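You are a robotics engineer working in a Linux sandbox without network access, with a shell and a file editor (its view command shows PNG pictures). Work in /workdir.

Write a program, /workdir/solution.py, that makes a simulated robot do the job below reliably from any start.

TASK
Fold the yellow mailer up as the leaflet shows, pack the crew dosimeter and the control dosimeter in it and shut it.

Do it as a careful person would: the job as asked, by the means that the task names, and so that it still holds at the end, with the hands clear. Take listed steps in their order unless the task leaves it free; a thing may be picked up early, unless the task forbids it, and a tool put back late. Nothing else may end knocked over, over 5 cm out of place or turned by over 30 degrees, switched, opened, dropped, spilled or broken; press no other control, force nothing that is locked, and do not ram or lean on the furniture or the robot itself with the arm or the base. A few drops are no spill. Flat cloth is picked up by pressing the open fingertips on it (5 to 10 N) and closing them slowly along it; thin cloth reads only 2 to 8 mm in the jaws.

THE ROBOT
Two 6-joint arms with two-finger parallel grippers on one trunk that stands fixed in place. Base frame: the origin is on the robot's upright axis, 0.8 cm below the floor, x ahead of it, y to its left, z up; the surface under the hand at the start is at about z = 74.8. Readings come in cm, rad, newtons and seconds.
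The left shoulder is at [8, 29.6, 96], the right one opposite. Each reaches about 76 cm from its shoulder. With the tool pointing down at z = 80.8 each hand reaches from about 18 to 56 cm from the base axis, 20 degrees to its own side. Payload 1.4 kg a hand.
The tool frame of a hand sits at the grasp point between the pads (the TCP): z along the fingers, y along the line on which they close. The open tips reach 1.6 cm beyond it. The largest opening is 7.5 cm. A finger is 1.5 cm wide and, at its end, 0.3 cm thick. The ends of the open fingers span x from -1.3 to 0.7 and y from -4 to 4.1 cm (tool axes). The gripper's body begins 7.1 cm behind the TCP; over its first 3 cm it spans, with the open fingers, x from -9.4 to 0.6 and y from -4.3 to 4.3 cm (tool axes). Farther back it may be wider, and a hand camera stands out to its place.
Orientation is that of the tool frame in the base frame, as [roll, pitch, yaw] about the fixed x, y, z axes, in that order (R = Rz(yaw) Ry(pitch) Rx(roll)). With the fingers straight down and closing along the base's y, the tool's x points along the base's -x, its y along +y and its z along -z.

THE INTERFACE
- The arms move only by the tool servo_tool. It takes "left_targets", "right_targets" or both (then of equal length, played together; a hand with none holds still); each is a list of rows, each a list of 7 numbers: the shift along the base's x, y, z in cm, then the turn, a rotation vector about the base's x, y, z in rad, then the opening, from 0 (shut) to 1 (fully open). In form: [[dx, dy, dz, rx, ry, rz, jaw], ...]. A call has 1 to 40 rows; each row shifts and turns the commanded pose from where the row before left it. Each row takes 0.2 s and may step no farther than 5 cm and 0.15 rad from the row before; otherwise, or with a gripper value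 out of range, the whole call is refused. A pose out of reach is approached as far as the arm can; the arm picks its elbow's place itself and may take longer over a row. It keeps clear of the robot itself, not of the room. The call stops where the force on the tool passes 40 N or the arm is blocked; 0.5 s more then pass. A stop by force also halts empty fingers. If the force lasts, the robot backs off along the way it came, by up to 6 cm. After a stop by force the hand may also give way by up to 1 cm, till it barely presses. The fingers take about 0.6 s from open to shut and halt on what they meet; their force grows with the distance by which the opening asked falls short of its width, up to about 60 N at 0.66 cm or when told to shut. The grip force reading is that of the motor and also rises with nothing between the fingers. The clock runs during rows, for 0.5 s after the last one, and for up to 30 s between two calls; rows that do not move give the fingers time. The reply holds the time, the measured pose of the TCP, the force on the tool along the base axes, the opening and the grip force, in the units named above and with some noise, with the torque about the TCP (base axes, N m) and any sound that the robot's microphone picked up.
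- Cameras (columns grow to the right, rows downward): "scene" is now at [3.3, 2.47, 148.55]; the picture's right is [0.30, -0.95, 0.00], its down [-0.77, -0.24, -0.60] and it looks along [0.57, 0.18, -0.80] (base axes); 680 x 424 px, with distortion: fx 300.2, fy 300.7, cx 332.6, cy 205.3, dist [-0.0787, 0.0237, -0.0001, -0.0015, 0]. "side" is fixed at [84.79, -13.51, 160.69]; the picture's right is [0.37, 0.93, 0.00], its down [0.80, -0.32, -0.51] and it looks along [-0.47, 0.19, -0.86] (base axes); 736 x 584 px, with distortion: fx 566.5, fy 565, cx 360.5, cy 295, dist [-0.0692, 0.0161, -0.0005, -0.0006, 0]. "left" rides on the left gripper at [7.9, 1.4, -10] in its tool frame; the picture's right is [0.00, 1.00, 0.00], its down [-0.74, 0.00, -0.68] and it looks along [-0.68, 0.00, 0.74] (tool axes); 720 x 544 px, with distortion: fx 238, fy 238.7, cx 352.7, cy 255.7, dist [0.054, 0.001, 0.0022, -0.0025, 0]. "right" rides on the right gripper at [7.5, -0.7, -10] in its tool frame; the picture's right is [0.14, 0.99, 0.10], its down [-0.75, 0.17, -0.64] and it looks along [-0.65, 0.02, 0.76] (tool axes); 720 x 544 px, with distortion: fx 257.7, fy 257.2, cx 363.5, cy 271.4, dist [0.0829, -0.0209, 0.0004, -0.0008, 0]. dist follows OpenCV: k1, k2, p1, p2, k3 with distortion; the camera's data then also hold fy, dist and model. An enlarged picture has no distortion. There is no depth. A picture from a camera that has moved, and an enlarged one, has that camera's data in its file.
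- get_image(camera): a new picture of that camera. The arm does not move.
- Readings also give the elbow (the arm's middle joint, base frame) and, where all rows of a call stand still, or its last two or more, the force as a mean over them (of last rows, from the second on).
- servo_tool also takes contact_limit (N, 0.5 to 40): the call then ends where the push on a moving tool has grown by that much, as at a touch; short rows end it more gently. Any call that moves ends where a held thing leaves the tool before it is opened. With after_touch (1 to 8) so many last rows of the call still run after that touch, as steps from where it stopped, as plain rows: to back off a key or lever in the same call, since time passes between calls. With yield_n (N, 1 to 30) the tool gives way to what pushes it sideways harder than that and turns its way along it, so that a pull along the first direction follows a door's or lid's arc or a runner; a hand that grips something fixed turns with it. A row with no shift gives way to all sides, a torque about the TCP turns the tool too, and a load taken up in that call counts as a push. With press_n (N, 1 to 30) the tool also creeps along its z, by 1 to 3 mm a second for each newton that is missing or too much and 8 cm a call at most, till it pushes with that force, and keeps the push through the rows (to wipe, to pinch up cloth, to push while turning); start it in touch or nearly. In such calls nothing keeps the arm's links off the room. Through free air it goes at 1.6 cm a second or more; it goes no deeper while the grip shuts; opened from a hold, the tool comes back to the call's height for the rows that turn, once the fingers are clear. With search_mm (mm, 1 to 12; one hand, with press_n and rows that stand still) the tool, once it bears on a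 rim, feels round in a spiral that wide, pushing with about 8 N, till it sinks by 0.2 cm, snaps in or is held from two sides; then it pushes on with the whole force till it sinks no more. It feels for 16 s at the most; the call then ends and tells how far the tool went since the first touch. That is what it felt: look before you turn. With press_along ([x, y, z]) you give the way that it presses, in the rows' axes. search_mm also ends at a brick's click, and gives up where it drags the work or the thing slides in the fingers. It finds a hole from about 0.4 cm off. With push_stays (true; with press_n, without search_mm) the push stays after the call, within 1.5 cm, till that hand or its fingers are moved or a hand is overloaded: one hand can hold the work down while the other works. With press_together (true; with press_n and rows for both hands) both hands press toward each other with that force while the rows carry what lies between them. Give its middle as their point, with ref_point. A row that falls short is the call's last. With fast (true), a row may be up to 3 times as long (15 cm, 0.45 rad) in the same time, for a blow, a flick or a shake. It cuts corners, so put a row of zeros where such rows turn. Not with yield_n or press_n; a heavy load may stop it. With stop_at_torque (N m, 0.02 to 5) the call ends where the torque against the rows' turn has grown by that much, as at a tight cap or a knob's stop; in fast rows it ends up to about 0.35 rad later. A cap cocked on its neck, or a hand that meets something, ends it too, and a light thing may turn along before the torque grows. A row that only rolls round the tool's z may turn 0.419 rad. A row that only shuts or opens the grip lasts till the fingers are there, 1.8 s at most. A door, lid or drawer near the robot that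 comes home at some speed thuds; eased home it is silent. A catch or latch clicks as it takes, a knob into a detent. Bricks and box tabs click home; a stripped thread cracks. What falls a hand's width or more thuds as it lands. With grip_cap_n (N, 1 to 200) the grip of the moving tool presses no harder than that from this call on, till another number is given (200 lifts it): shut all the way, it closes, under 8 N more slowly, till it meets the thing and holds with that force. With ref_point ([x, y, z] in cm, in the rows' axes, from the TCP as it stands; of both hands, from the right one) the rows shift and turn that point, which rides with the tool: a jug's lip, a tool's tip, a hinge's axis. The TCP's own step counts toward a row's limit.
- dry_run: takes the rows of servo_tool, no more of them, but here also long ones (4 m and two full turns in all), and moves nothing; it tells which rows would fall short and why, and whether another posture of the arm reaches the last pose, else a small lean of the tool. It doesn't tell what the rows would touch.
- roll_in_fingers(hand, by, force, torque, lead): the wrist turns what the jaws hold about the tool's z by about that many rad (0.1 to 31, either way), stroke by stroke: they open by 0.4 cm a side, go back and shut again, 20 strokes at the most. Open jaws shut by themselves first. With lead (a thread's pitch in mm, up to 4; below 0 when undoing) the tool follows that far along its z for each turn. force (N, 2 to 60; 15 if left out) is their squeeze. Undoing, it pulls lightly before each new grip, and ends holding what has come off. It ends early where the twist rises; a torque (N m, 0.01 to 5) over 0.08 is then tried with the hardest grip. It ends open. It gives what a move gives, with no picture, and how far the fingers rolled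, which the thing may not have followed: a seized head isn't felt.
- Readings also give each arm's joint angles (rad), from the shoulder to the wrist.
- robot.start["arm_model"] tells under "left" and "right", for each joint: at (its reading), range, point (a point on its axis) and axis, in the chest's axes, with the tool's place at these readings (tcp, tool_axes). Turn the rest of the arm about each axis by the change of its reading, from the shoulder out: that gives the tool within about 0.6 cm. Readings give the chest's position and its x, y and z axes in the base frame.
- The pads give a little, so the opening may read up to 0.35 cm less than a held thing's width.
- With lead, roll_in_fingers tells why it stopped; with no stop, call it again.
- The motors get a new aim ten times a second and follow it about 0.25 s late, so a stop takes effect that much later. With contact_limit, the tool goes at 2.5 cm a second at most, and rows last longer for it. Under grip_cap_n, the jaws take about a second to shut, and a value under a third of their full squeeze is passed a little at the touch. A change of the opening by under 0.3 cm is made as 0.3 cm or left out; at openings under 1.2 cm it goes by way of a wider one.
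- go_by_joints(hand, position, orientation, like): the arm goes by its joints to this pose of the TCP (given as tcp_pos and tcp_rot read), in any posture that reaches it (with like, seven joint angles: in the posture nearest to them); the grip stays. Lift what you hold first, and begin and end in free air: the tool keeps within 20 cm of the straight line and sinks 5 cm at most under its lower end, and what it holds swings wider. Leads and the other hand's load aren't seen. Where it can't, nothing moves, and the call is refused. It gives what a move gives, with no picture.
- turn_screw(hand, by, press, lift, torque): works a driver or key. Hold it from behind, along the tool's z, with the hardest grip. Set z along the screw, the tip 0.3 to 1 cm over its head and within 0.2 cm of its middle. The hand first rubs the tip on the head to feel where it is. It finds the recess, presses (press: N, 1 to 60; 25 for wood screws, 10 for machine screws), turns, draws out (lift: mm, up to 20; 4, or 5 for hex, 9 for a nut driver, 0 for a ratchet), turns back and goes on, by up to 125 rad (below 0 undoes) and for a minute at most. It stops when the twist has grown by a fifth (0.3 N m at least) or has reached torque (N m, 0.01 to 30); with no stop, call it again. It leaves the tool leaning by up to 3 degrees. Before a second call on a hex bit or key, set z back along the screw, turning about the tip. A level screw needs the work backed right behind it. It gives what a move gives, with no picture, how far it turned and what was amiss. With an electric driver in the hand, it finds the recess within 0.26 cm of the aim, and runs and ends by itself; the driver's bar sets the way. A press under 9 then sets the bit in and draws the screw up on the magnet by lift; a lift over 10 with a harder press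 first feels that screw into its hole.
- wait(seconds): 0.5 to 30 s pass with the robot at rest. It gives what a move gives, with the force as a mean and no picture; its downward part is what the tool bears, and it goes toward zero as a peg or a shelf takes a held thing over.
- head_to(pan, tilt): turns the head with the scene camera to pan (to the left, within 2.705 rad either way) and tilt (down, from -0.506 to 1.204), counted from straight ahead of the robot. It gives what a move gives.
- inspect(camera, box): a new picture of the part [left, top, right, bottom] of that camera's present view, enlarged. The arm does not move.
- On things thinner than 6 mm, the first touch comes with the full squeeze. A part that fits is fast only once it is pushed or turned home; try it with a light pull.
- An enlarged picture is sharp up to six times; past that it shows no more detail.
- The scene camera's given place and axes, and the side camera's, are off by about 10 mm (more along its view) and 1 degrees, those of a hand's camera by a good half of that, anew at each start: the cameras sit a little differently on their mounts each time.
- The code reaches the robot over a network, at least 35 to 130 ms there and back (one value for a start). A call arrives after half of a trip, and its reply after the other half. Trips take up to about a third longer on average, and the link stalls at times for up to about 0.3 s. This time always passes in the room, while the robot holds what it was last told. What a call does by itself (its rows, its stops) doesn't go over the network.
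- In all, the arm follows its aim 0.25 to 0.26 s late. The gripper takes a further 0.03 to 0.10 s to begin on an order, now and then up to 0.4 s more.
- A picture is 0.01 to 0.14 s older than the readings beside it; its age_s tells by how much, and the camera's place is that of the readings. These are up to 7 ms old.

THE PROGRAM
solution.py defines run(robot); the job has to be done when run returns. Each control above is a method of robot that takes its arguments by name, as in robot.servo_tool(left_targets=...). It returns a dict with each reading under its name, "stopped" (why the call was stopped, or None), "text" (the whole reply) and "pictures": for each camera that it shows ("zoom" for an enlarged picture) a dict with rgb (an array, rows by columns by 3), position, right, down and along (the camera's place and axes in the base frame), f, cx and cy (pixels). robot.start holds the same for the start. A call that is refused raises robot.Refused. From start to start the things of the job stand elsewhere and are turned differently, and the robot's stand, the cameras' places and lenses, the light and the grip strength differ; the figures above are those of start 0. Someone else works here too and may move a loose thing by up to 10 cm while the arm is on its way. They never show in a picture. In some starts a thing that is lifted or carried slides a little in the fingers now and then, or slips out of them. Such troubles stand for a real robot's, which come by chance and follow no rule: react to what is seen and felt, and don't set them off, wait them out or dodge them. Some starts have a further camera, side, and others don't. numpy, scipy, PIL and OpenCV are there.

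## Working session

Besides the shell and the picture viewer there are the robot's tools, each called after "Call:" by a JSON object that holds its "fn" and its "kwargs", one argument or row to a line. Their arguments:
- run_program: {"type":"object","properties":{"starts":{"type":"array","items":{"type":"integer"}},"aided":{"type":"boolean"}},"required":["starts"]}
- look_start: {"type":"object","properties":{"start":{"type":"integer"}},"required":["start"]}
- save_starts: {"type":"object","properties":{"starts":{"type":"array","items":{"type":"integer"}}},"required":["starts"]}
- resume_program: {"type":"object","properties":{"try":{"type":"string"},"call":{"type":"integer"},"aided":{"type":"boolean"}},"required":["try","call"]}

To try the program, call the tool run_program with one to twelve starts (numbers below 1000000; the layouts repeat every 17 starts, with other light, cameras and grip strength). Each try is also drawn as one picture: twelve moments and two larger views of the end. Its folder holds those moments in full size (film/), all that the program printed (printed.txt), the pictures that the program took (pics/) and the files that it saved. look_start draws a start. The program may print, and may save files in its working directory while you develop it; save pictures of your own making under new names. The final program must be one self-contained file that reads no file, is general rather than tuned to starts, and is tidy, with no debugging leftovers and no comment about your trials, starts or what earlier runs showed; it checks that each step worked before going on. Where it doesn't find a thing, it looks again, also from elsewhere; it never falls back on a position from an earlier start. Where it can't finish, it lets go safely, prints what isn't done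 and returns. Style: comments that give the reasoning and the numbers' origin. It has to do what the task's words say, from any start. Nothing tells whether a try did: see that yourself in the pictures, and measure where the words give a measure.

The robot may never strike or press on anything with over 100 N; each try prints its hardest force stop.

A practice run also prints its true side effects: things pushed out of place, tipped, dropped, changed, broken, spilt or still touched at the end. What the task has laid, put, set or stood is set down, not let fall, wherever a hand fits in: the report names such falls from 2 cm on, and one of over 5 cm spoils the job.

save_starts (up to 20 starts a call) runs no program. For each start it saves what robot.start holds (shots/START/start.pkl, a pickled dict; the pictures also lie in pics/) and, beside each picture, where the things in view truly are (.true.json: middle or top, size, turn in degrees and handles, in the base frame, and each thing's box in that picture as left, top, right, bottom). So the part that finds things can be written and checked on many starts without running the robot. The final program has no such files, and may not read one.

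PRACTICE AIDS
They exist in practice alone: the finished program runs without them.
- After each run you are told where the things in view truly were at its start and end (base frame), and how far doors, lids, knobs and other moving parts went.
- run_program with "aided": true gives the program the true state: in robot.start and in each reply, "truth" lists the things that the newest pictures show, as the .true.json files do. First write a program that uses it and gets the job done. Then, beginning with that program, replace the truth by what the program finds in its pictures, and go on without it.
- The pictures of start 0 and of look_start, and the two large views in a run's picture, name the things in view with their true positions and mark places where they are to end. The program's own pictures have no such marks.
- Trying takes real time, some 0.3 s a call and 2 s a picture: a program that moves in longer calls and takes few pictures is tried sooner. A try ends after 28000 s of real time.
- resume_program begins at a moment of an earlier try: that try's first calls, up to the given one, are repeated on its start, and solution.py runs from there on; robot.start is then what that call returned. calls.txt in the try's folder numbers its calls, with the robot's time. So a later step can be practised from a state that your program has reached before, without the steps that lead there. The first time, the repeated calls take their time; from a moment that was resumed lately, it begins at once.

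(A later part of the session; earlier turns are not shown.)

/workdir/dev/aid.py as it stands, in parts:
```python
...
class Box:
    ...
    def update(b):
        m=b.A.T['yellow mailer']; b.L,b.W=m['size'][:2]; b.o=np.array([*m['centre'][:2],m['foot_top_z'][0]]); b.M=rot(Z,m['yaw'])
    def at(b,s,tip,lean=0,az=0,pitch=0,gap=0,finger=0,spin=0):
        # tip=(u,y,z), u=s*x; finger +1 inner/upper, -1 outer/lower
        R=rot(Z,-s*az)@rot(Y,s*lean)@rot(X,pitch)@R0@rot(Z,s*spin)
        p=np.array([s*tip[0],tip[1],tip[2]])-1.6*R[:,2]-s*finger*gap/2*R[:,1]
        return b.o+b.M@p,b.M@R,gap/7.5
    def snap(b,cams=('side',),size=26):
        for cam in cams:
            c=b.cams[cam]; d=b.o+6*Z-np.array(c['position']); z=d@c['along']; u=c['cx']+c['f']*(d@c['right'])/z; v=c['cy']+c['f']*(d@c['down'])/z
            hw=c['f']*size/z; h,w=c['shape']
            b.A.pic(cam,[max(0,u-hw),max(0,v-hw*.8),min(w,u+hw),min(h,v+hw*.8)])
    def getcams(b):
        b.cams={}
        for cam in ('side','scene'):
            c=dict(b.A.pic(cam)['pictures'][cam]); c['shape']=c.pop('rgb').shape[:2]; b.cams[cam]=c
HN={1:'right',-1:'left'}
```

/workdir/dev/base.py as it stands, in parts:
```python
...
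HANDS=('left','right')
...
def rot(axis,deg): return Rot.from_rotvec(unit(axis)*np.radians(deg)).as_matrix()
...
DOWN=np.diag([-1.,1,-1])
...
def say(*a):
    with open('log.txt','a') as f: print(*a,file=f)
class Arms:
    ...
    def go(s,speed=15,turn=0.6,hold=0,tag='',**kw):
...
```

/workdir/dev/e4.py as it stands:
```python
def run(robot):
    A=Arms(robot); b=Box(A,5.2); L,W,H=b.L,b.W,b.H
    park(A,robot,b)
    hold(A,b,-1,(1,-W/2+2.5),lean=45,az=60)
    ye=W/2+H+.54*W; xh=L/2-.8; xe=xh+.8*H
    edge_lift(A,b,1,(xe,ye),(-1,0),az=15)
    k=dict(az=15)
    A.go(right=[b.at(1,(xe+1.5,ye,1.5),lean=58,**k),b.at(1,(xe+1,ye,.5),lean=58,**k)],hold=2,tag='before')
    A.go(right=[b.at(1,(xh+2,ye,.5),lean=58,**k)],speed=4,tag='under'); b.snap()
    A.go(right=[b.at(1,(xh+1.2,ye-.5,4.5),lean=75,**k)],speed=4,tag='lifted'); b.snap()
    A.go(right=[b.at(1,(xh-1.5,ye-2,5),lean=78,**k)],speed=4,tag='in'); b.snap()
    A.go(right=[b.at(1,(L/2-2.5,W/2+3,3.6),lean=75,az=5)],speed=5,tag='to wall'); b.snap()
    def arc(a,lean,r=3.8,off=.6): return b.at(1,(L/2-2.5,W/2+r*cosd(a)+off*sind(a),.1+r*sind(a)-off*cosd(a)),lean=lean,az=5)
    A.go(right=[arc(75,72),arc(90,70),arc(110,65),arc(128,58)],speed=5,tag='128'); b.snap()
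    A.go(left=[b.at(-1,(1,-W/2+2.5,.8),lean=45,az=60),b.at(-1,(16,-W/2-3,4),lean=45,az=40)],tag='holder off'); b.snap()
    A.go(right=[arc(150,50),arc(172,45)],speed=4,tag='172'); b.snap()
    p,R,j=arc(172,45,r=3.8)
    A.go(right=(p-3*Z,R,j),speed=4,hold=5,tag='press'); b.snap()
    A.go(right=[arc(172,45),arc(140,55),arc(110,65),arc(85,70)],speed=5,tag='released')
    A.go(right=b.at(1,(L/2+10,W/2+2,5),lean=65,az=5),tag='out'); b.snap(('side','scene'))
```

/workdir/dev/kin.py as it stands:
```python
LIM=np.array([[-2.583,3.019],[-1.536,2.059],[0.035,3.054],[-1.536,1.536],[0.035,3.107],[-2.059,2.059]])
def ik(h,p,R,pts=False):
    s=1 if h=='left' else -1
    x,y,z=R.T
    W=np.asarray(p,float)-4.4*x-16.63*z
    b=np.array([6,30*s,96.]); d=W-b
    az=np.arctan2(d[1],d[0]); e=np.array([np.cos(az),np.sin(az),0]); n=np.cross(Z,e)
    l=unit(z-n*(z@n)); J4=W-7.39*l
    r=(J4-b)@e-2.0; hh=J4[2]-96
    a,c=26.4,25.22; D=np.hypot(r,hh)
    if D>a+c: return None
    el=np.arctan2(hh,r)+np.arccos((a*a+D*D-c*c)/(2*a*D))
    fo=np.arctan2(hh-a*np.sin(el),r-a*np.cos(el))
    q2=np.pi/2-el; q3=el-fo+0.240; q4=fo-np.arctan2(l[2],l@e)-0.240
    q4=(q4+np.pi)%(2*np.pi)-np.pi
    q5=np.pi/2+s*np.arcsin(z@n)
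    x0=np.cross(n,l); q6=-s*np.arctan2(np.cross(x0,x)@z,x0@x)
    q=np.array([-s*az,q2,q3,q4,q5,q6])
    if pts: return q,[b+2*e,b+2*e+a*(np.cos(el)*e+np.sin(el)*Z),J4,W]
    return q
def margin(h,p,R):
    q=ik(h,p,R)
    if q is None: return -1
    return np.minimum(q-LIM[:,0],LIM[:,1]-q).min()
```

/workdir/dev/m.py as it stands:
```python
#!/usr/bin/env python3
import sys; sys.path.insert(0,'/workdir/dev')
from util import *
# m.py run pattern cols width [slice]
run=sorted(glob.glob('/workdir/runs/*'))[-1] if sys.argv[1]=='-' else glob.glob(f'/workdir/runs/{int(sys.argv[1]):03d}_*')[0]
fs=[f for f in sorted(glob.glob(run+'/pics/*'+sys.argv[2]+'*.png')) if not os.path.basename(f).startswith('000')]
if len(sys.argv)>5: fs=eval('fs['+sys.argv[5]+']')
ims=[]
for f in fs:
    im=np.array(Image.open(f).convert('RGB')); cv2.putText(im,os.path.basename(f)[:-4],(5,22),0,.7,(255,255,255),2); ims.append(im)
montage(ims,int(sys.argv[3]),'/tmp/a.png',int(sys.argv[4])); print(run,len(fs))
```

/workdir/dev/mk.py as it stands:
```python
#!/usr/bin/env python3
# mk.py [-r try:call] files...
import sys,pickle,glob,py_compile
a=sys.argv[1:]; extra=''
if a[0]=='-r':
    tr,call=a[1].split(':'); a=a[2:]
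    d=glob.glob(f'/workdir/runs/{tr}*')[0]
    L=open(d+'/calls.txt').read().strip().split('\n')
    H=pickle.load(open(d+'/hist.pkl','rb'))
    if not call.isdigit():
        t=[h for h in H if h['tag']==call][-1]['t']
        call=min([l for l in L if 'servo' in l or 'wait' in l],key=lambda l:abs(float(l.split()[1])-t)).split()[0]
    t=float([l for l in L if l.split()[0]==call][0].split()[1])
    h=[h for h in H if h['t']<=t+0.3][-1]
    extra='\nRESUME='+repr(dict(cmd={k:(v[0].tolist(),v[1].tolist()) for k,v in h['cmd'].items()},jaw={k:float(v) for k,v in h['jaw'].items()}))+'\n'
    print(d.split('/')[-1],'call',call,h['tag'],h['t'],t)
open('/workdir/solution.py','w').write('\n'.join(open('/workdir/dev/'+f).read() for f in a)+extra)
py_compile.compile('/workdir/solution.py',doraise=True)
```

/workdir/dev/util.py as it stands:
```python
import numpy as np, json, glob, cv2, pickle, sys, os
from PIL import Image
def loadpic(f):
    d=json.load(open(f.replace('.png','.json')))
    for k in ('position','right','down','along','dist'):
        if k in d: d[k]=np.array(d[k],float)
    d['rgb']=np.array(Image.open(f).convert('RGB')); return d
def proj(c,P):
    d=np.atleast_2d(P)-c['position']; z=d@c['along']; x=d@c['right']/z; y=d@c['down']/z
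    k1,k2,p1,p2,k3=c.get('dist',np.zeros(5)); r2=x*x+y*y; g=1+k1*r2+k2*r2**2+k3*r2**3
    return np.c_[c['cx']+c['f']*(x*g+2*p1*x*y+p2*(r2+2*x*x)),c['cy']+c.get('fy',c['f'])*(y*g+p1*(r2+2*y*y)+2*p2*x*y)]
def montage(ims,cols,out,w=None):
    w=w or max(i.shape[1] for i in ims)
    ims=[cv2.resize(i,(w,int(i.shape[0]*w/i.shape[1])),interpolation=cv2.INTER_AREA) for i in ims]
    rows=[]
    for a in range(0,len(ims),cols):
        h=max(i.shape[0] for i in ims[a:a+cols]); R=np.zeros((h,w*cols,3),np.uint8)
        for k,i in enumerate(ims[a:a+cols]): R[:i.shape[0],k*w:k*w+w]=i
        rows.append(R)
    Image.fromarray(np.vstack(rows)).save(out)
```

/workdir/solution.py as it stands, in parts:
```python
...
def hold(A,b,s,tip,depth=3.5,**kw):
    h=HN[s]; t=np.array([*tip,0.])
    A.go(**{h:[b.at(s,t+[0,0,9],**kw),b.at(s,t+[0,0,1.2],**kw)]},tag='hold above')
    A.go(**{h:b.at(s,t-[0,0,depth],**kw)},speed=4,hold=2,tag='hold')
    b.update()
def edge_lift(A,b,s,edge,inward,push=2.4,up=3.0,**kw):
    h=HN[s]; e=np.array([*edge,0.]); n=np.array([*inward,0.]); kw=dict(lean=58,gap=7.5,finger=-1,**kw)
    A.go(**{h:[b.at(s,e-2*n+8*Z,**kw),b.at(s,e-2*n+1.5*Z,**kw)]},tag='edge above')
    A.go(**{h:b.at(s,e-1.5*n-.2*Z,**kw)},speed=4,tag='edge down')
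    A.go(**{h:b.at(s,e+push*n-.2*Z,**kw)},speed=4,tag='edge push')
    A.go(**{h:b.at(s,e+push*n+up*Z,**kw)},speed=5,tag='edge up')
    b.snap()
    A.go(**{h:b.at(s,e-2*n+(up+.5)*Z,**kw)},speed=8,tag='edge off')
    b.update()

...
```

Call:
{"fn": "run_program", "kwargs": {
  "starts": [2],
  "aided": true
}}

```text
start 2: the program ran to its end; ended at 84 s after 48 calls; force stops 4, the hardest at 48 N; side effects: none; picture: runs/017_start2/film.png
truly, at the start (base frame, cm): yellow mailer middle [41.5, 1.8, 74.5], turned -86.0 degrees; crew dosimeter middle [55.3, 28.2, 75.4], turned -135.0 degrees; yellow mailer inside top [42.0, 1.9, 74.6], turned -86.0 degrees; control dosimeter middle [35.5, -31.3, 75.4], turned 84.0 degrees; yellow mailer right front ear middle [33.3, -9.5, 74.5], turned to -0.0 degrees (shut 90.0, open 0.0); yellow mailer right wall top middle [42.4, -11.8, 74.5], turned to 0.0 degrees (shut 90.0, open 0.0); yellow mailer right outer wall middle [42.2, -9.0, 74.5], turned to 0.0 degrees (shut 90.0, open 0.0); yellow mailer right inner wall middle [42.6, -14.6, 74.5], turned to 0.0 degrees (shut 90.0, open 0.0); yellow mailer front wall middle [32.5, 1.3, 74.5], turned to 0.0 degrees (shut 90.0, open 0.0); yellow mailer right back ear middle [51.1, -8.4, 74.5], turned to 0.0 degrees (shut 90.0, open 0.0); yellow mailer left front ear middle [32.0, 12.0, 74.5], turned to -0.0 degrees (shut 90.0, open 0.0); yellow mailer back wall middle [50.6, 2.4, 74.5], turned to -0.0 degrees (shut 90.0, open 0.0); yellow mailer left outer wall middle [40.8, 12.6, 74.5], turned to 0.0 degrees (shut 90.0, open 0.0); yellow mailer left wall top middle [40.7, 15.5, 74.5], turned to 0.0 degrees (shut 90.0, open 0.0); yellow mailer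 right lid wing middle [60.4, -6.3, 74.5], turned to 0.0 degrees (shut 90.0, open 0.0); yellow mailer left back ear middle [49.7, 13.2, 74.5], turned to 0.0 degrees (shut 90.0, open 0.0)
truly, at the end (base frame, cm): yellow mailer middle [41.5, 1.8, 74.5], turned -86.0 degrees; crew dosimeter middle [55.3, 28.2, 75.4], turned -135.0 degrees; yellow mailer inside top [42.0, 1.9, 74.6], turned -86.0 degrees; control dosimeter middle [35.5, -31.3, 75.4], turned 84.0 degrees; yellow mailer left inner wall middle [40.5, 18.2, 74.5], turned to 0.0 degrees (shut 90.0, open 0.0); yellow mailer right inner wall middle [42.6, -14.6, 74.5], turned to 0.0 degrees (shut 90.0, open 0.0); yellow mailer left wall top middle [40.7, 15.5, 74.5], turned to 0.0 degrees (shut 90.0, open 0.0); yellow mailer right wall top middle [42.4, -11.8, 74.5], turned to 0.0 degrees (shut 90.0, open 0.0); yellow mailer left outer wall middle [40.8, 12.6, 74.5], turned to 0.0 degrees (shut 90.0, open 0.0); yellow mailer right outer wall middle [42.2, -9.0, 74.5], turned to 0.0 degrees (shut 90.0, open 0.0); yellow mailer right back ear middle [51.1, -8.4, 74.5], turned to 0.0 degrees (shut 90.0, open 0.0); yellow mailer left back ear middle [49.7, 13.2, 74.5], turned to 0.0 degrees (shut 90.0, open 0.0); yellow mailer left front ear middle [32.0, 12.0, 74.5], turned to -0.0 degrees (shut 90.0, open 0.0); yellow mailer right front ear middle [33.3, -9.5, 74.5], turned to -0.0 degrees (shut 90.0, open 0.0); yellow mailer right lid wing middle [60.4, -6.3, 74.5], turned to 0.0 degrees (shut 90.0, open 0.0); yellow mailer left lid wing middle [59.2, 12.3, 74.5], turned to 0.0 degrees (shut 90.0, open 0.0)
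truly, parts that move: yellow mailer right front ear turns from 90 (shut) to 0 (open) degrees: -0 at the start, -0 to -0 on the way, -0 at the end; yellow mailer right wall top turns from 90 (shut) to 0 (open) degrees: 0 at the start, 0 to 0 on the way, 0 at the end; yellow mailer right outer wall turns from 90 (shut) to 0 (open) degrees: 0 at the start, 0 to 0 on the way, 0 at the end; yellow mailer right inner wall turns from 90 (shut) to 0 (open) degrees: 0 at the start, 0 to 0 on the way, 0 at the end; yellow mailer front wall turns from 90 (shut) to 0 (open) degrees: 0 at the start, 0 to 0 on the way, 0 at the end; yellow mailer right back ear turns from 90 (shut) to 0 (open) degrees: 0 at the start, 0 to 0 on the way, 0 at the end; yellow mailer left front ear turns from 90 (shut) to 0 (open) degrees: -0 at the start, -0 to -0 on the way, -0 at the end; yellow mailer back wall turns from 90 (shut) to 0 (open) degrees: -0 at the start, -0 to -0 on the way, -0 at the end
STOPPED d-3 ['stops so far: 1, the hardest at 45 N', 'stopped in row 3 (left hand): the force on the tool passed its limit at 45 N (the readings are from after the stop); the commanded pose is now the measured one']
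STOPPED d-4.5 ['stops so far: 2, the hardest at 47 N', 'stopped in row 5 (left hand): the force on the tool passed its limit at 47 N (the readings are from after the stop); the commanded pose is now the measured one']
STOPPED d-3 ['stops so far: 3, the hardest at 48 N', 'stopped in row 5 (left hand): the force on the tool passed its limit at 48 N (the readings are from after the stop); the commanded pose is now the measured one']
STOPPED d-1.5 ['stops so far: 4, the hardest at 48 N', 'stopped in row 5 (left hand): the force on the tool passed its limit at 42 N (the readings are from after the stop); the commanded pose is now the measured one']
```

```bash
cd /workdir && cut -d: -f1 runs/017_start2/log.txt | cut -c1-110 | grep -v high | awk 'NR%9>=2 && NR%9<=6'; cat >> dev/kin.py <<'E'
def fk(h,q):
    """pose and Jacobian (cm, rad)"""
    s=1 if h=='left' else -1
    az=-s*q[0]; e=np.array([np.cos(az),np.sin(az),0]); n=np.cross(Z,e)
    d=lambda a:np.cos(a)*e+np.sin(a)*Z
    b=np.array([6,30*s,96.]); J2=b+2*e
    el=np.pi/2-q[1]; J3=J2+26.4*d(el)
    fo=el-q[2]+.240; J4=J3+25.22*d(fo)
    l=d(fo-q[3]-.240); W=J4+7.39*l; x0=np.cross(n,l)
    t=s*(q[4]-np.pi/2); z=np.cos(t)*l+np.sin(t)*n
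    x=np.cos(q[5])*x0-s*np.sin(q[5])*np.cross(z,x0)
    p=W+4.4*x+16.63*z
    ax=np.array([-s*Z,n,n,n,-s*x0,-s*z]); pts=np.array([b,J2,J3,J4,W,W])
    return p,np.c_[x,np.cross(z,x),z],np.r_[np.cross(ax,p-pts).T,ax.T]
E
cat > /tmp/t.py <<'E'
for f in ('base','kin','aid'): exec(open(f'/workdir/dev/{f}.py').read())
np.set_printoptions(precision=2)
H=pickle.load(open('/workdir/runs/017_start2/hist.pkl','rb'))
for h in HANDS:
  for r in H:
    if r['stopped']: continue
    q=np.delete(r[h+'_joint angles'],2); p,R,J=fk(h,q); qc=ik(h,*r['cmd'][h])
    w=np.r_[np.array(r[h+'_contact_force'])/100,r[h+'_torque']]
    if r['tag'] in('d-3','d-4.5','d-1.5') and r['t']>22: print(h[0],r['tag'],(p-r[h+'_tcp_pos']).round(2),'dq',np.degrees(q-qc),'tau',J.T@w)
E
python3 /tmp/t.py | head -32
```

```text
9.4 d1.5 | l e[0.2 0.1 0.3] F[ 0. -1.  1.] g0.0 | r e[ 0.  -0.1  0.4] F[ 0. -0.  1.] g0.0 
10.9 d0 | l e[0.1 0.  0.4] F[0. 1. 1.] g0.0 | r e[ 0.  -0.   0.3] F[ 0. -0.  1.] g0.0 
12.5 d-1.5 | l e[ 0.2 -0.   1.3] F[-0.  0.  9.] g0.0 | r e[ 0.1 -0.   1.4] F[-0.  0.  5.] g0.0 
14.1 d-3 | l e[ 0.2 -0.   2.7] F[-2. -1. 13.] g0.0 | r e[ 0.1 -0.1  2.8] F[-3. -0. 11.] g0.0 
15.7 d-4.5 | l e[ 0.2 -0.1  4.1] F[-2.  1. 22.] g0.0 | r e[ 0.1 -0.   4.2] F[-3. -1. 18.] g0.0 
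28.9 d1.5 | l e[0.2 0.  0.3] F[0. 0. 1.] g0.0 | r e[0.  0.1 0.3] F[ 0. -0.  0.] g0.0 
30.5 d0 | l e[0.2 0.  1. ] F[-2.  0.  8.] g0.0 | r e[0.1 0.  0.8] F[-3. -1.  7.] g0.0 
32.1 d-1.5 | l e[0.2 0.  2.2] F[-12.   0.  29.] g0.0 | r e[0.1 0.1 2.1] F[-8. -0. 14.] g0.0 
33.2 d-3 | l e[0. 0. 0.] F[-2.  1.  8.] g0.03 | r e[0. 0. 0.] F[0. 0. 0.] g0.0 stops so far
34.7 d-4.5 | l e[0. 0. 0.] F[0. 1. 6.] g0.0 | r e[0. 0. 0.] F[ 0. -0.  2.] g0.0 stops so far
48.9 d1.5 | l e[ 0.4 -0.1 -0.2] F[0. 1. 1.] g0.0 | r e[0.3 0.  0.1] F[-1.  0.  1.] g0.0 stops so far
50.5 d0 | l e[ 0.3 -0.1 -0.1] F[-0.  1.  2.] g0.0 | r e[0.3 0.1 0. ] F[-1.  1.  2.] g0.0 stops so far
52.1 d-1.5 | l e[ 0.4 -0.2  1.2] F[-1.  1.  6.] g0.0 | r e[0.3 0.1 1.3] F[-2. -1.  4.] g0.0 stops so far
53.7 d-3 | l e[ 0.4 -0.2  2.5] F[-3.  4. 10.] g0.0 | r e[0.3 0.2 2.7] F[-3. -3.  8.] g0.0 stops so far
55.4 d-4.5 | l e[ 0.3 -0.2  3.8] F[-4.  6. 15.] g0.0 | r e[0.3 0.1 4. ] F[-4. -5. 12.] g0.0 stops so far
69.2 d1.5 | l e[ 0.4 -0.1 -0.2] F[-1.  0. -1.] g0.0 | r e[0.3 0.1 0.2] F[0. 1. 0.] g0.0 stops so far
70.8 d0 | l e[ 0.4 -0.1  0.6] F[-4.  3.  7.] g0.0 | r e[0.3 0.1 0.5] F[-1.  0.  1.] g0.0 stops so far
72.4 d-1.5 | l e[ 0.6 -0.1  1.9] F[-10.   8.  17.] g0.0 | r e[0.4 0.1 1.8] F[-5. -2.  8.] g0.0 stops so far
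74.0 d-3 | l e[ 0.8 -0.2  3.2] F[-13.  10.  20.] g0.0 | r e[0.6 0.1 3.2] F[-10.  -6.  14.] g0.0 stops so far
75.6 d-4.5 | l e[ 1.2 -0.4  4.5] F[-16.  13.  26.] g0.0 | r e[1.  0.1 4.5] F[-11.  -9.  18.] g0.0 stops so far
l d-1.5 [-0.05  0.01  0.01] dq [-0.15 -4.93 -0.67  5.41 -0.18 -0.07] tau [ 0.21 -6.68 -0.82  0.68  0.01 -0.05]
l d-1.5 [-0.03  0.03  0.  ] dq [-0.12 -1.79  0.63  0.16 -1.09  1.67] tau [-0.3  -1.59 -0.22  0.6  -0.37  0.1 ]
l d-3 [0.02 0.01 0.02] dq [-0.63 -2.94  0.33  2.53 -2.52  2.13] tau [-1.44 -2.74 -0.35  1.13 -0.38  0.13]
l d-4.5 [-0.02 -0.03 -0.  ] dq [-1.32 -3.83  0.12  5.23 -4.19  2.47] tau [-1.93 -4.36 -0.59  1.78 -0.89  0.27]
l d-3 [ 0.   -0.02 -0.01] dq [-1.32 -1.62 -0.58  3.62 -4.19  2.47] tau [-1.29 -3.05 -1.17  0.64 -0.69  0.2 ]
l d-1.5 [-0.04 -0.02 -0.01] dq [-0.81 -0.65  0.06  0.68 -2.98  2.47] tau [-1.13 -1.78 -0.89  0.19 -0.26  0.07]
l d-1.5 [0.01 0.01 0.04] dq [-0.9  -2.19  0.97 -1.82 -3.62  2.07] tau [-2.5  -3.64  0.63  0.08 -1.15  0.16]
l d-3 [-0.02 -0.05  0.02] dq [-1.87 -3.02  0.86 -1.64 -7.64  2.58] tau [-3.37 -4.31  0.91  0.07 -1.54  0.25]
l d-4.5 [0.02 0.03 0.05] dq [ -2.5   -3.75   0.81  -3.04 -11.13   3.15] tau [-4.42 -5.9   0.72 -0.29 -2.23  0.41]
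l d-3 [-0.    0.03 -0.01] dq [-1.7  -1.82  0.18 -3.81 -8.61  3.04] tau [-3.39 -4.35 -0.16 -0.39 -1.25  0.27]
l d-1.5 [-0.04  0.01  0.02] dq [-0.38 -0.7   0.11 -4.46 -4.66  2.98] tau [-1.23 -2.52 -0.25 -0.25 -0.84  0.17]
r d-1.5 [ 0.02 -0.04  0.05] dq [-0.   -3.58 -0.52  3.77 -0.03  0.02] tau [ 0.29 -3.8  -0.17  0.72 -0.04 -0.02]
r d-1.5 [ 0.   -0.    0.04] dq [-0.15 -2.08  1.15 -0.3  -1.04  1.15] tau [-0.18 -1.32  0.02  0.71 -0.31  0.07]
r d-3 [-0.   -0.03 -0.  ] dq [-0.66 -3.02  0.82  1.94 -2.65  1.55] tau [-1.   -2.64 -0.39  1.03 -0.53  0.13]
r d-4.5 [-0.02 -0.04 -0.01] dq [-1.18 -4.07  0.74  4.16 -4.19  1.55] tau [-1.75 -4.03 -0.82  1.37 -0.79  0.19]
r d-3 [ 0.   -0.03  0.01] dq [-1.18 -2.11  0.19  2.52 -4.19  1.66] tau [-1.71 -3.15 -1.25  0.49 -0.55  0.1 ]
r d-1.5 [-0.04  0.04 -0.01] dq [-0.84 -0.77  0.35  0.39 -3.51  1.66] tau [-0.7  -1.93 -0.82  0.28 -0.49  0.13]
r d-1.5 [-0.02  0.04  0.02] dq [-0.61 -2.29  0.8  -0.61 -2.64  1.  ] tau [-0.59 -2.12  0.13  0.03 -0.77  0.1 ]
r d-3 [-0.02  0.03 -0.01] dq [-1.41 -3.44  0.76 -0.34 -5.62  1.23] tau [-2.22 -3.82  0.45  0.1  -1.24  0.17]
r d-4.5 [-0.02 -0.01 -0.06] dq [-2.21 -4.12  0.7  -1.5  -9.05  1.74] tau [-3.22 -5.14  0.08 -0.21 -1.61  0.26]
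r d-3 [-0.04  0.01 -0.01] dq [-1.69 -2.12  0.08 -2.52 -7.34  1.8 ] tau [-2.23 -3.86 -0.66 -0.44 -0.95  0.17]
r d-1.5 [0.01 0.04 0.05] dq [-0.72 -0.8  -0.12 -3.24 -4.07  1.8 ] tau [-1.02 -2.11 -0.35 -0.23 -0.5   0.08]
```

```bash
cd /workdir
cat > dev/feas.py <<'E'
for f in ('base','kin','aid'): exec(open(f'/workdir/dev/{f}.py').read())
np.set_printoptions(precision=2)
DIMS=[(18.8,12.9,5.7),(15.6,10.6,4.9)]
def marg(h,p,R):
    q=ik(h,p,R)
    if q is None: return -1
    m=np.minimum(q-LIM[:,0],LIM[:,1]-q); m[2]=min(m[2],q[2]-.6); return m.min()
def ev(fn,x0,y0,yaw):
    m=9
    for L,W,H in DIMS:
        b=Box.__new__(Box); b.L,b.W,b.H=L,W,H; b.M=rot(Z,yaw); b.o=np.array([x0,y0,74.])
        for s,tip,kw in fn(L,W,H):
            p,R,_=b.at(s,tip,**kw); m=min(m,marg(HN[s],p,R))
    return m
def table(fns,poses):
    print(' '*16,*[f'{n:>8}' for n in fns])
    for P in poses: print(f'{str(P):16}',*[f'{ev(f,*P):8.2f}' for f in fns.values()])
E
cat > /tmp/t.py <<'E'
exec(open('/workdir/dev/feas.py').read())
def wing(az): return lambda L,W,H:[(1,(L/2+6,W/2+H+.54*W,0),dict(lean=58,az=az,gap=7.5,finger=-1)),(1,(L/2-2,W/2+H+.4*W,5),dict(lean=78,az=az)),(1,(L/2-2,W/2+3,4),dict(lean=75)),(1,(L/2-2,W/2-4,0),dict(lean=45))]
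def hold(az,spin): return lambda L,W,H:[(-1,(0,-W/2+2.5,z),dict(lean=45,az=az,spin=spin)) for z in(0,8)]+[(-1,(14,-W/2-2,4),dict(lean=45,az=az,spin=spin))]
def front(az,spin): return lambda L,W,H:[(-1,(3,-W/2-H-2,z),dict(lean=58,az=az,spin=spin,gap=7.5,finger=-1)) for z in(0,6)]+[(-1,(3,-W/2+4,0),dict(lean=40,az=az,spin=spin))]
def side(L,W,H): return [(s,(L/2+2*H+3,0,z),dict(lean=58,gap=7.5,finger=-1)) for s in(1,-1) for z in(0,6)]+[(s,(L/2,0,4),dict(lean=55)) for s in(1,-1)]
table(dict(w0=wing(0),w15=wing(15),h60=hold(60,0),h90=hold(90,0),h90s=hold(90,180),f90=front(90,0),f70=front(70,0),f90s=front(90,180),f110s=front(110,180),side=side),
 [(x,y,a) for a in(-90,-110,-125,-140) for x,y in((36,0),(40,0),(44,0),(40,-5),(44,-5))])
E
python3 /tmp/t.py
```

```text
                       w0      w15      h60      h90     h90s      f90      f70     f90s    f110s     side
(36, 0, -90)        -0.14     0.25    -0.07    -0.45     0.37    -0.89    -0.17     0.52     0.56     0.53
(40, 0, -90)        -1.00     0.25     0.07    -0.32     0.41    -0.59     0.01     0.53     0.55     0.53
(44, 0, -90)        -1.00    -1.00     0.23    -0.22     0.48    -0.37     0.13     0.56     0.53     0.45
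(40, -5, -90)       -1.00     0.13     0.16    -0.41     0.61    -0.67    -0.07     0.53     0.51     0.32
(44, -5, -90)       -1.00    -1.00     0.30    -0.31     0.68    -0.47     0.05     0.55     0.53     0.22
(36, 0, -110)        0.35     0.20     0.29     0.06     0.14    -0.04    -0.40     0.27     0.52    -0.12
(40, 0, -110)        0.35     0.35     0.46     0.16     0.26    -0.02    -0.13     0.25     0.54    -1.00
(44, 0, -110)        0.35     0.43     0.63     0.23     0.39     0.08     0.09     0.16     0.59    -1.00
(40, -5, -110)       0.26     0.34     0.47     0.07     0.40     0.06     0.08     0.45     0.54    -1.00
(44, -5, -110)       0.27     0.34     0.64     0.15     0.52     0.17     0.21     0.44     0.57    -1.00
(36, 0, -125)       -0.05    -0.18     0.58     0.32     0.19    -0.44    -0.01    -0.52     0.22    -1.00
(40, 0, -125)        0.13    -0.01     0.74     0.47     0.34    -0.12     0.19    -0.52     0.20    -1.00
(44, 0, -125)        0.28     0.14     0.84     0.52     0.31     0.11     0.35    -0.40     0.12    -1.00
(40, -5, -125)       0.22     0.04     0.84     0.38     0.44     0.05     0.24    -0.16     0.41    -1.00
(44, -5, -125)       0.37     0.18     0.90     0.44     0.42     0.20     0.40    -0.11     0.41    -1.00
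(36, 0, -140)       -0.53    -0.59     0.77     0.46     0.07     0.09     0.33    -0.91    -0.57    -3.73
(40, 0, -140)       -0.30    -0.37     0.77     0.61     0.03     0.25     0.50    -0.59    -0.48    -3.69
(44, 0, -140)       -0.10    -0.18     0.77     0.77     0.00     0.41     0.67    -0.29    -0.32    -1.00
(40, -5, -140)      -0.25    -0.36     0.80     0.66     0.16     0.29     0.51    -0.42    -0.15    -1.00
(44, -5, -140)      -0.06    -0.17     0.80     0.70     0.12     0.45     0.68    -0.20    -0.07    -1.00<string>:12: RuntimeWarning: invalid value encountered in arccos
```

```bash
cd /workdir/dev && cat >> kin.py <<'E'
KP=np.array([80,80,80,10,10,10.])
def loaded(h,pose,force):
    """command that makes the finger tips push with force (N) while they stay at pose"""
    p,R,j=pose; q=ik(h,p,R)
    if q is None: return pose
    J=fk(h,q)[2]; f=np.asarray(force,float)/100
    return (*fk(h,q+J.T@np.r_[f,np.cross(1.6*R[:,2],f)]/KP)[:2],j)
E
sed -i 's/if D>a+c: return None/if D>a+c or D<3: return None/' kin.py
cat > steps.py <<'E'
def park(A,robot,b):
    A.go(left=([26,36,98],DOWN,0),right=([26,-36,98],DOWN,0),speed=22,tag='park')
    robot.head_to(pan=0.,tilt=1.05)
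    b.getcams()
def spots(L,W,H):
    g=np.array([(x,y,0) for x in np.arange(-18,18.1,2) for y in np.arange(-10,26,2)],float); x=abs(g[:,0]); y=g[:,1]
    return g[((x<L/2-2.5)&(y>-W/2-H+2.5)&(y<1.5*W+H-1))|((abs(y)<W/2-2)&(x<L/2+H))]
def slide(A,b,xy,yaw,flat=True):
    for _ in range(7):
        b.update(); y0=np.degrees(np.arctan2(b.M[1,0],b.M[0,0])); d=(yaw-y0+180)%360-180
        if abs(d)<3 and np.linalg.norm(b.o[:2]-xy)<1.2: return
        n=max(1,int(np.ceil(abs(d)/62)))
        piv=np.array([0,6,0.]); c0=b.o+b.M@piv; c1=np.array([*xy,b.o[2]])+rot(Z,yaw)@piv
        ts=np.linspace(0,1,7); Ms=[rot(Z,y0+d/n*t) for t in ts]; os=[c0+(c1-c0)*t-M@piv for t,M in zip(ts,Ms)]
        g=spots(b.L,b.W,b.H) if flat else np.array([[-b.L/2-3,0,0],[b.L/2+3,0,0]])
        P=np.array([o+g@M.T for o,M in zip(os,Ms)])
        ok=[np.minimum(P[...,0]-33,47-np.hypot(P[...,0]-6,P[...,1]-30*s)).min(0) for s in(1,-1)]
        sc=np.minimum(np.minimum(ok[0][:,None],ok[1][None]),((P[:,:,None,1]-P[:,None,:,1]).min(0)-14)*.7)
        i,k=np.unravel_index(sc.argmax(),sc.shape); say('slide',d,g[i],g[k],sc.max())
        pts=dict(left=P[:,i],right=P[:,k]); R=DOWN if flat else rot(Y,-30)@DOWN
        at=lambda h,m,z:(pts[h][m]+z*Z-1.6*R[:,2],R,0)
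        A.go(**{h:[at(h,0,7),at(h,0,1)] for h in HANDS},speed=20,tag='slide above')
        A.go(**{h:[at(h,0,0)]+[loaded(h,at(h,m,.15),-7*Z) for m in [0,0,*range(7),6]]+[at(h,6,0),at(h,6,3)] for h in HANDS},speed=7,tag='slid')
        A.go(**{h:at(h,6,7) for h in HANDS},tag='slide up')
def hold(A,b,s,tip,force=12,**kw):
    h=HN[s]; t=np.array([*tip,0.])
    A.go(**{h:[b.at(s,t+[0,0,9],**kw),b.at(s,t+[0,0,1.5],**kw)]},tag='hold above')
    A.go(**{h:[b.at(s,t+.3*Z,**kw),loaded(h,b.at(s,t+.3*Z,**kw),-force*Z)]},speed=4,hold=2,tag='hold')
    b.update()
def edge_lift(A,b,s,edge,inward,push=2.4,up=3.0,**kw):
    h=HN[s]; e=np.array([*edge,0.]); n=np.array([*inward,0.]); kw=dict(lean=58,gap=7.5,finger=-1 if kw.get('spin',0)==0 else 1,**kw)
    A.go(**{h:[b.at(s,e-2*n+8*Z,**kw),b.at(s,e-2*n+1.5*Z,**kw)]},tag='edge above')
    A.go(**{h:b.at(s,e-1.5*n-.2*Z,**kw)},speed=4,tag='edge down')
    A.go(**{h:b.at(s,e+push*n-.2*Z,**kw)},speed=4,tag='edge push')
    A.go(**{h:b.at(s,e+push*n+up*Z,**kw)},speed=5,tag='edge up')
    b.snap()
    A.go(**{h:b.at(s,e-2*n+(up+.5)*Z,**kw)},speed=8,tag='edge off')
    b.update()
E
sed -i 's/    hold(A,b,-1,(1,-W\/2+2.5)/    slide(A,b,(39,0),-105); A.go(right=([40,-30,90],DOWN,0),tag="placed")\n&/' e4.py
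./mk.py base.py kin.py aid.py steps.py e4.py
```

```text
(no output)
```

Call:
{"fn": "run_program", "kwargs": {
  "starts": [2],
  "aided": true
}}

```text
start 2: the program ran to its end; ended at 88 s after 55 calls; force stops 0; side effects: none; picture: runs/018_start2/film.png
truly, at the start (base frame, cm): yellow mailer middle [41.5, 1.8, 74.5], turned -86.0 degrees; crew dosimeter middle [55.3, 28.2, 75.4], turned -135.0 degrees; yellow mailer inside top [42.0, 1.9, 74.6], turned -86.0 degrees; control dosimeter middle [35.5, -31.3, 75.4], turned 84.0 degrees; yellow mailer right front ear middle [33.3, -9.5, 74.5], turned to -0.0 degrees (shut 90.0, open 0.0); yellow mailer right wall top middle [42.4, -11.8, 74.5], turned to 0.0 degrees (shut 90.0, open 0.0); yellow mailer right outer wall middle [42.2, -9.0, 74.5], turned to 0.0 degrees (shut 90.0, open 0.0); yellow mailer right inner wall middle [42.6, -14.6, 74.5], turned to 0.0 degrees (shut 90.0, open 0.0); yellow mailer front wall middle [32.5, 1.3, 74.5], turned to 0.0 degrees (shut 90.0, open 0.0); yellow mailer right back ear middle [51.1, -8.4, 74.5], turned to 0.0 degrees (shut 90.0, open 0.0); yellow mailer left front ear middle [32.0, 12.0, 74.5], turned to -0.0 degrees (shut 90.0, open 0.0); yellow mailer back wall middle [50.6, 2.4, 74.5], turned to -0.0 degrees (shut 90.0, open 0.0); yellow mailer left outer wall middle [40.8, 12.6, 74.5], turned to 0.0 degrees (shut 90.0, open 0.0); yellow mailer left wall top middle [40.7, 15.5, 74.5], turned to 0.0 degrees (shut 90.0, open 0.0); yellow mailer right lid wing middle [60.4, -6.3, 74.5], turned to 0.0 degrees (shut 90.0, open 0.0); yellow mailer left back ear middle [49.7, 13.2, 74.5], turned to 0.0 degrees (shut 90.0, open 0.0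)
truly, at the end (base frame, cm): yellow mailer middle [39.7, 0.2, 74.5], turned -95.0 degrees; crew dosimeter middle [55.3, 28.2, 75.4], turned -135.0 degrees; yellow mailer inside top [40.2, 0.2, 74.6], turned -95.0 degrees; control dosimeter middle [35.5, -31.3, 75.4], turned 84.0 degrees; yellow mailer left front ear middle [31.8, 11.8, 74.5], turned to 0.0 degrees (shut 90.0, open 0.0); yellow mailer right back ear middle [47.6, -11.3, 74.5], turned to 0.0 degrees (shut 90.0, open 0.0); yellow mailer left inner wall middle [41.2, 16.6, 74.6], turned to -0.0 degrees (shut 90.0, open 0.0); yellow mailer right inner wall middle [38.2, -16.1, 74.6], turned to 0.0 degrees (shut 90.0, open 0.0); yellow mailer left wall top middle [40.9, 13.8, 74.5], turned to 0.3 degrees (shut 90.0, open 0.0); yellow mailer right wall top middle [38.5, -13.3, 74.5], turned to 0.3 degrees (shut 90.0, open 0.0); yellow mailer left outer wall middle [40.7, 11.0, 74.5], turned to 0.0 degrees (shut 90.0, open 0.0); yellow mailer right outer wall middle [38.7, -10.5, 74.5], turned to 0.1 degrees (shut 90.0, open 0.0); yellow mailer right lid wing middle [57.1, -10.7, 74.5], turned to 0.0 degrees (shut 90.0, open 0.0); yellow mailer front wall middle [30.7, 1.1, 74.5], turned to 0.0 degrees (shut 90.0, open 0.0); yellow mailer left back ear middle [49.6, 10.2, 74.5], turned to 0.0 degrees (shut 90.0, open 0.0); yellow mailer back wall middle [48.7, -0.6, 74.5], turned to -0.0 degrees (shut 90.0, open 0.0)
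truly, parts that move: yellow mailer right front ear turns from 90 (shut) to 0 (open) degrees: -0 at the start, -0 to 0.1 on the way, 0.1 at the end; yellow mailer right wall top turns from 90 (shut) to 0 (open) degrees: 0 at the start, 0 to 0.3 on the way, 0.3 at the end; yellow mailer right outer wall turns from 90 (shut) to 0 (open) degrees: 0 at the start, 0 to 0.1 on the way, 0.1 at the end; yellow mailer right inner wall turns from 90 (shut) to 0 (open) degrees: 0 at the start, 0 to 0 on the way, 0 at the end; yellow mailer front wall turns from 90 (shut) to 0 (open) degrees: 0 at the start, 0 to 0 on the way, 0 at the end; yellow mailer right back ear turns from 90 (shut) to 0 (open) degrees: 0 at the start, 0 to 0 on the way, 0 at the end; yellow mailer left front ear turns from 90 (shut) to 0 (open) degrees: -0 at the start, -0 to -0 on the way, 0 at the end; yellow mailer back wall turns from 90 (shut) to 0 (open) degrees: -0 at the start, -0 to -0 on the way, -0 at the end
```

```bash
cd /workdir && cat runs/018_start2/log.txt | cut -c1-170; dev/m.py - zoom 4 460
```

```text
1.8 park | l e[-0.  0.  0.] F[0. 0. 0.] g0.0 | r e[ 0.1 -0.2 -0.2] F[ 1. -1. -0.] g0.0 :: [41.5, 1.8, 74.5] -86/0 
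slide -19.0 [-12.  -2.   0.] [8. 0. 0.] 3.784828030951161
6.1 slide above | l e[ 0.1 -0.   0.3] F[ 3. -1. -0.] g0.0 | r e[0.1 0.1 0.4] F[1. 1. 0.] g0.0 :: [41.5, 1.8, 74.5] -86/0 
10.1 slid | l e[-0.1  0.1 -0.3] F[-0.  1. -0.] g0.0 | r e[-0.2 -0.1 -0.4] F[ 1. -0. -0.] g0.0 :: [39.7, 0.9, 74.5] -94/0 
11.1 slide up | l e[-0.1  0.2 -0.2] F[ 3. -1. -1.] g0.0 | r e[-0.2 -0.2 -0.4] F[-0.  0. -1.] g0.0 :: [39.7, 0.9, 74.5] -94/0 
slide -11.0 [-12.   0.   0.] [12.  4.  0.] 5.6964053379906545
12.5 slide above | l e[ 0.1 -0.   0.3] F[-1.  0.  0.] g0.0 | r e[ 0.2 -0.1  0.3] F[ 0. -0.  0.] g0.0 :: [39.7, 0.9, 74.5] -94/0 
16.6 slid | l e[ 0.1  0.1 -0.3] F[ 0.  0. -0.] g0.0 | r e[ 0.  -0.1 -0.3] F[ 1.  1. -1.] g0.0 :: [39.6, 0.8, 74.5] -95/0 
17.6 slide up | l e[ 0.   0.2 -0.3] F[-0.  0.  0.] g0.0 | r e[-0.1 -0.1 -0.3] F[ 0. -0. -2.] g0.0 :: [39.6, 0.8, 74.5] -95/0 
slide -10.0 [-12.   0.   0.] [12.  4.  0.] 6.045971528396521
18.7 slide above | l e[ 0.2 -0.2  0.3] F[-0. -0.  1.] g0.0 | r e[0.  0.  0.3] F[-1. -0.  0.] g0.0 :: [39.6, 0.8, 74.5] -95/0 
22.7 slid | l e[-0.1  0.2 -0.3] F[-0.  1. -1.] g0.0 | r e[-0.2 -0.1 -0.3] F[ 0. -0.  0.] g0.0 :: [39.5, 0.7, 74.5] -96/0 
23.7 slide up | l e[-0.   0.2 -0.3] F[ 0.  0. -0.] g0.0 | r e[-0.3 -0.2 -0.4] F[ 0.  0. -1.] g0.0 :: [39.5, 0.7, 74.5] -96/0 
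slide -9.0 [-12.   0.   0.] [12.  4.  0.] 6.394642466718459
24.9 slide above | l e[ 0.2 -0.1  0.3] F[-1. -0.  0.] g0.0 | r e[-0.   0.1  0.3] F[0. 0. 0.] g0.0 :: [39.5, 0.7, 74.5] -96/0 
28.9 slid | l e[-0.   0.1 -0.3] F[0. 0. 0.] g0.0 | r e[-0.2 -0.1 -0.4] F[ 2.  0. -1.] g0.0 :: [39.4, 0.6, 74.5] -96/0 
29.9 slide up | l e[-0.   0.1 -0.3] F[-2.  2. -1.] g0.0 | r e[-0.1 -0.1 -0.4] F[-0. -0. -0.] g0.0 :: [39.4, 0.6, 74.5] -96/0 
slide -9.0 [-12.   0.   0.] [12.  4.  0.] 6.472008576872852
31.1 slide above | l e[ 0.2 -0.1  0.4] F[-1.  0.  0.] g0.0 | r e[-0.1  0.1  0.4] F[ 0. -0.  1.] g0.0 :: [39.4, 0.6, 74.5] -96/0 
35.0 slid | l e[-0.   0.1 -0.2] F[ 0. -1.  0.] g0.0 | r e[-0.1 -0.1 -0.3] F[0. 1. 0.] g0.0 :: [39.3, 0.5, 74.5] -96/0 
36.0 slide up | l e[ 0.1  0.1 -0.3] F[ 2.  0. -2.] g0.0 | r e[-0.1 -0.1 -0.3] F[ 3.  0. -1.] g0.0 :: [39.3, 0.5, 74.5] -96/0 
slide -9.0 [-12.   0.   0.] [12.  4.  0.] 6.472008576872852
37.2 slide above | l e[ 0.3 -0.1  0.4] F[-2.  0.  1.] g0.0 | r e[-0.1  0.1  0.4] F[-2. -1.  1.] g0.0 :: [39.3, 0.5, 74.5] -96/0 
41.2 slid | l e[ 0.   0.1 -0.2] F[ 2.  0. -0.] g0.0 | r e[-0.3 -0.1 -0.4] F[-0. -0.  0.] g0.0 :: [39.1, 0.4, 74.5] -97/0 
42.2 slide up | l e[-0.1  0.1 -0.3] F[ 1.  0. -1.] g0.0 | r e[-0.2 -0.1 -0.4] F[0. 0. 0.] g0.0 :: [39.1, 0.4, 74.5] -97/0 
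slide -8.0 [-12.   0.   0.] [12.  4.  0.] 6.472008576872852
43.4 slide above | l e[ 0.2 -0.1  0.4] F[0. 0. 0.] g0.0 | r e[0.1 0.1 0.4] F[0. 1. 1.] g0.0 :: [39.1, 0.4, 74.5] -97/0 
47.4 slid | l e[-0.1  0.1 -0.3] F[-1.  0. -0.] g0.0 | r e[-0.3 -0.2 -0.4] F[ 1.  0. -0.] g0.0 :: [38.7, 0.3, 74.5] -97/0 
48.4 slide up | l e[ 0.   0.  -0.2] F[ 2. -2. -0.] g0.0 | r e[-0.2 -0.1 -0.3] F[ 1.  1. -0.] g0.0 :: [38.7, 0.3, 74.5] -97/0 
50.3 placed | r e[-0.1 -0.2 -0.2] F[-0. -0. -1.] g0.0 :: [38.7, 0.3, 74.5] -97/0 
53.5 hold above | l e[ 0.2 -0.   0.4] F[ 0. -1.  1.] g0.0 :: [38.7, 0.2, 74.5] -97/0 
57.3 hold | l e[ 5.6 -5.3  6.8] F[-1.  2. 16.] g0.0 :: [39.4, -0.3, 74.5] -97/0 
60.3 edge above | r e[ 0.  -0.2  0.3] F[-2.  1.  2.] g7.5 :: [39.4, -0.3, 74.5] -97/0 
61.6 edge down | r e[-0.1 -0.3  0.7] F[-6. -2.  5.] g7.5 :: [39.4, -0.3, 74.5] -97/0 
63.2 edge push | r e[ 0.4 -0.1  1. ] F[ 0. -0.  0.] g7.5 :: [39.6, -0.1, 74.5] -95/0 
64.5 edge up | r e[ 0.1 -0.2 -0.4] F[ 4.  0. -2.] g7.5 :: [39.6, -0.1, 74.5] -95/0 
65.8 edge off | r e[-0.   0.  -0.5] F[ 0.  0. -0.] g7.5 :: [39.6, -0.1, 74.5] -95/0 
67.8 before | r e[-0.1 -0.2  0.2] F[-1. -0. -0.] g0.0 :: [39.6, -0.1, 74.5] -95/0 
69.2 under | r e[-0.1 -0.1  0.3] F[-2.  0.  2.] g0.0 :: [39.6, -0.1, 74.5] -95/0 
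70.8 lifted | r e[-0.   0.  -0.3] F[-0.  0. -0.] g0.0 :: [39.6, -0.1, 74.5] -95/0 
72.3 in | r e[-0.3 -0.2 -0.4] F[ 1. -0. -0.] g0.0 :: [39.6, -0.1, 74.5] -95/0 
74.6 to wall | r e[-0.1 -0.1 -0.4] F[ 1.  0. -1.] g0.0 :: [39.6, -0.1, 74.5] -95/0 
76.8 128 | r e[-0.  -0.1 -0.2] F[ 2.  0. -2.] g0.0 :: [39.6, -0.1, 74.5] -95/0 
79.5 holder off | l e[-0.   0.1 -0.1] F[ 0. -1.  1.] g0.0 :: [39.5, 0.0, 74.5] -95/0 
81.0 172 | r e[-0.3 -0.1 -0.1] F[-2.  0.  0.] g0.0 :: [39.5, 0.0, 74.5] -95/0 
83.5 press | r e[0.7 0.7 2.2] F[-0. -0.  6.] g0.0 :: [39.7, 0.3, 74.5] -95/0 
85.9 released | r e[-0.2 -0.   0.1] F[-1.  1.  1.] g0.0 :: [39.7, 0.2, 74.5] -95/0 
87.5 out | r e[-0.  -0.   0.3] F[-2.  1. -0.] g0.0 :: [39.7, 0.2, 74.5] -95/0 
/workdir/runs/018_start2 11
```

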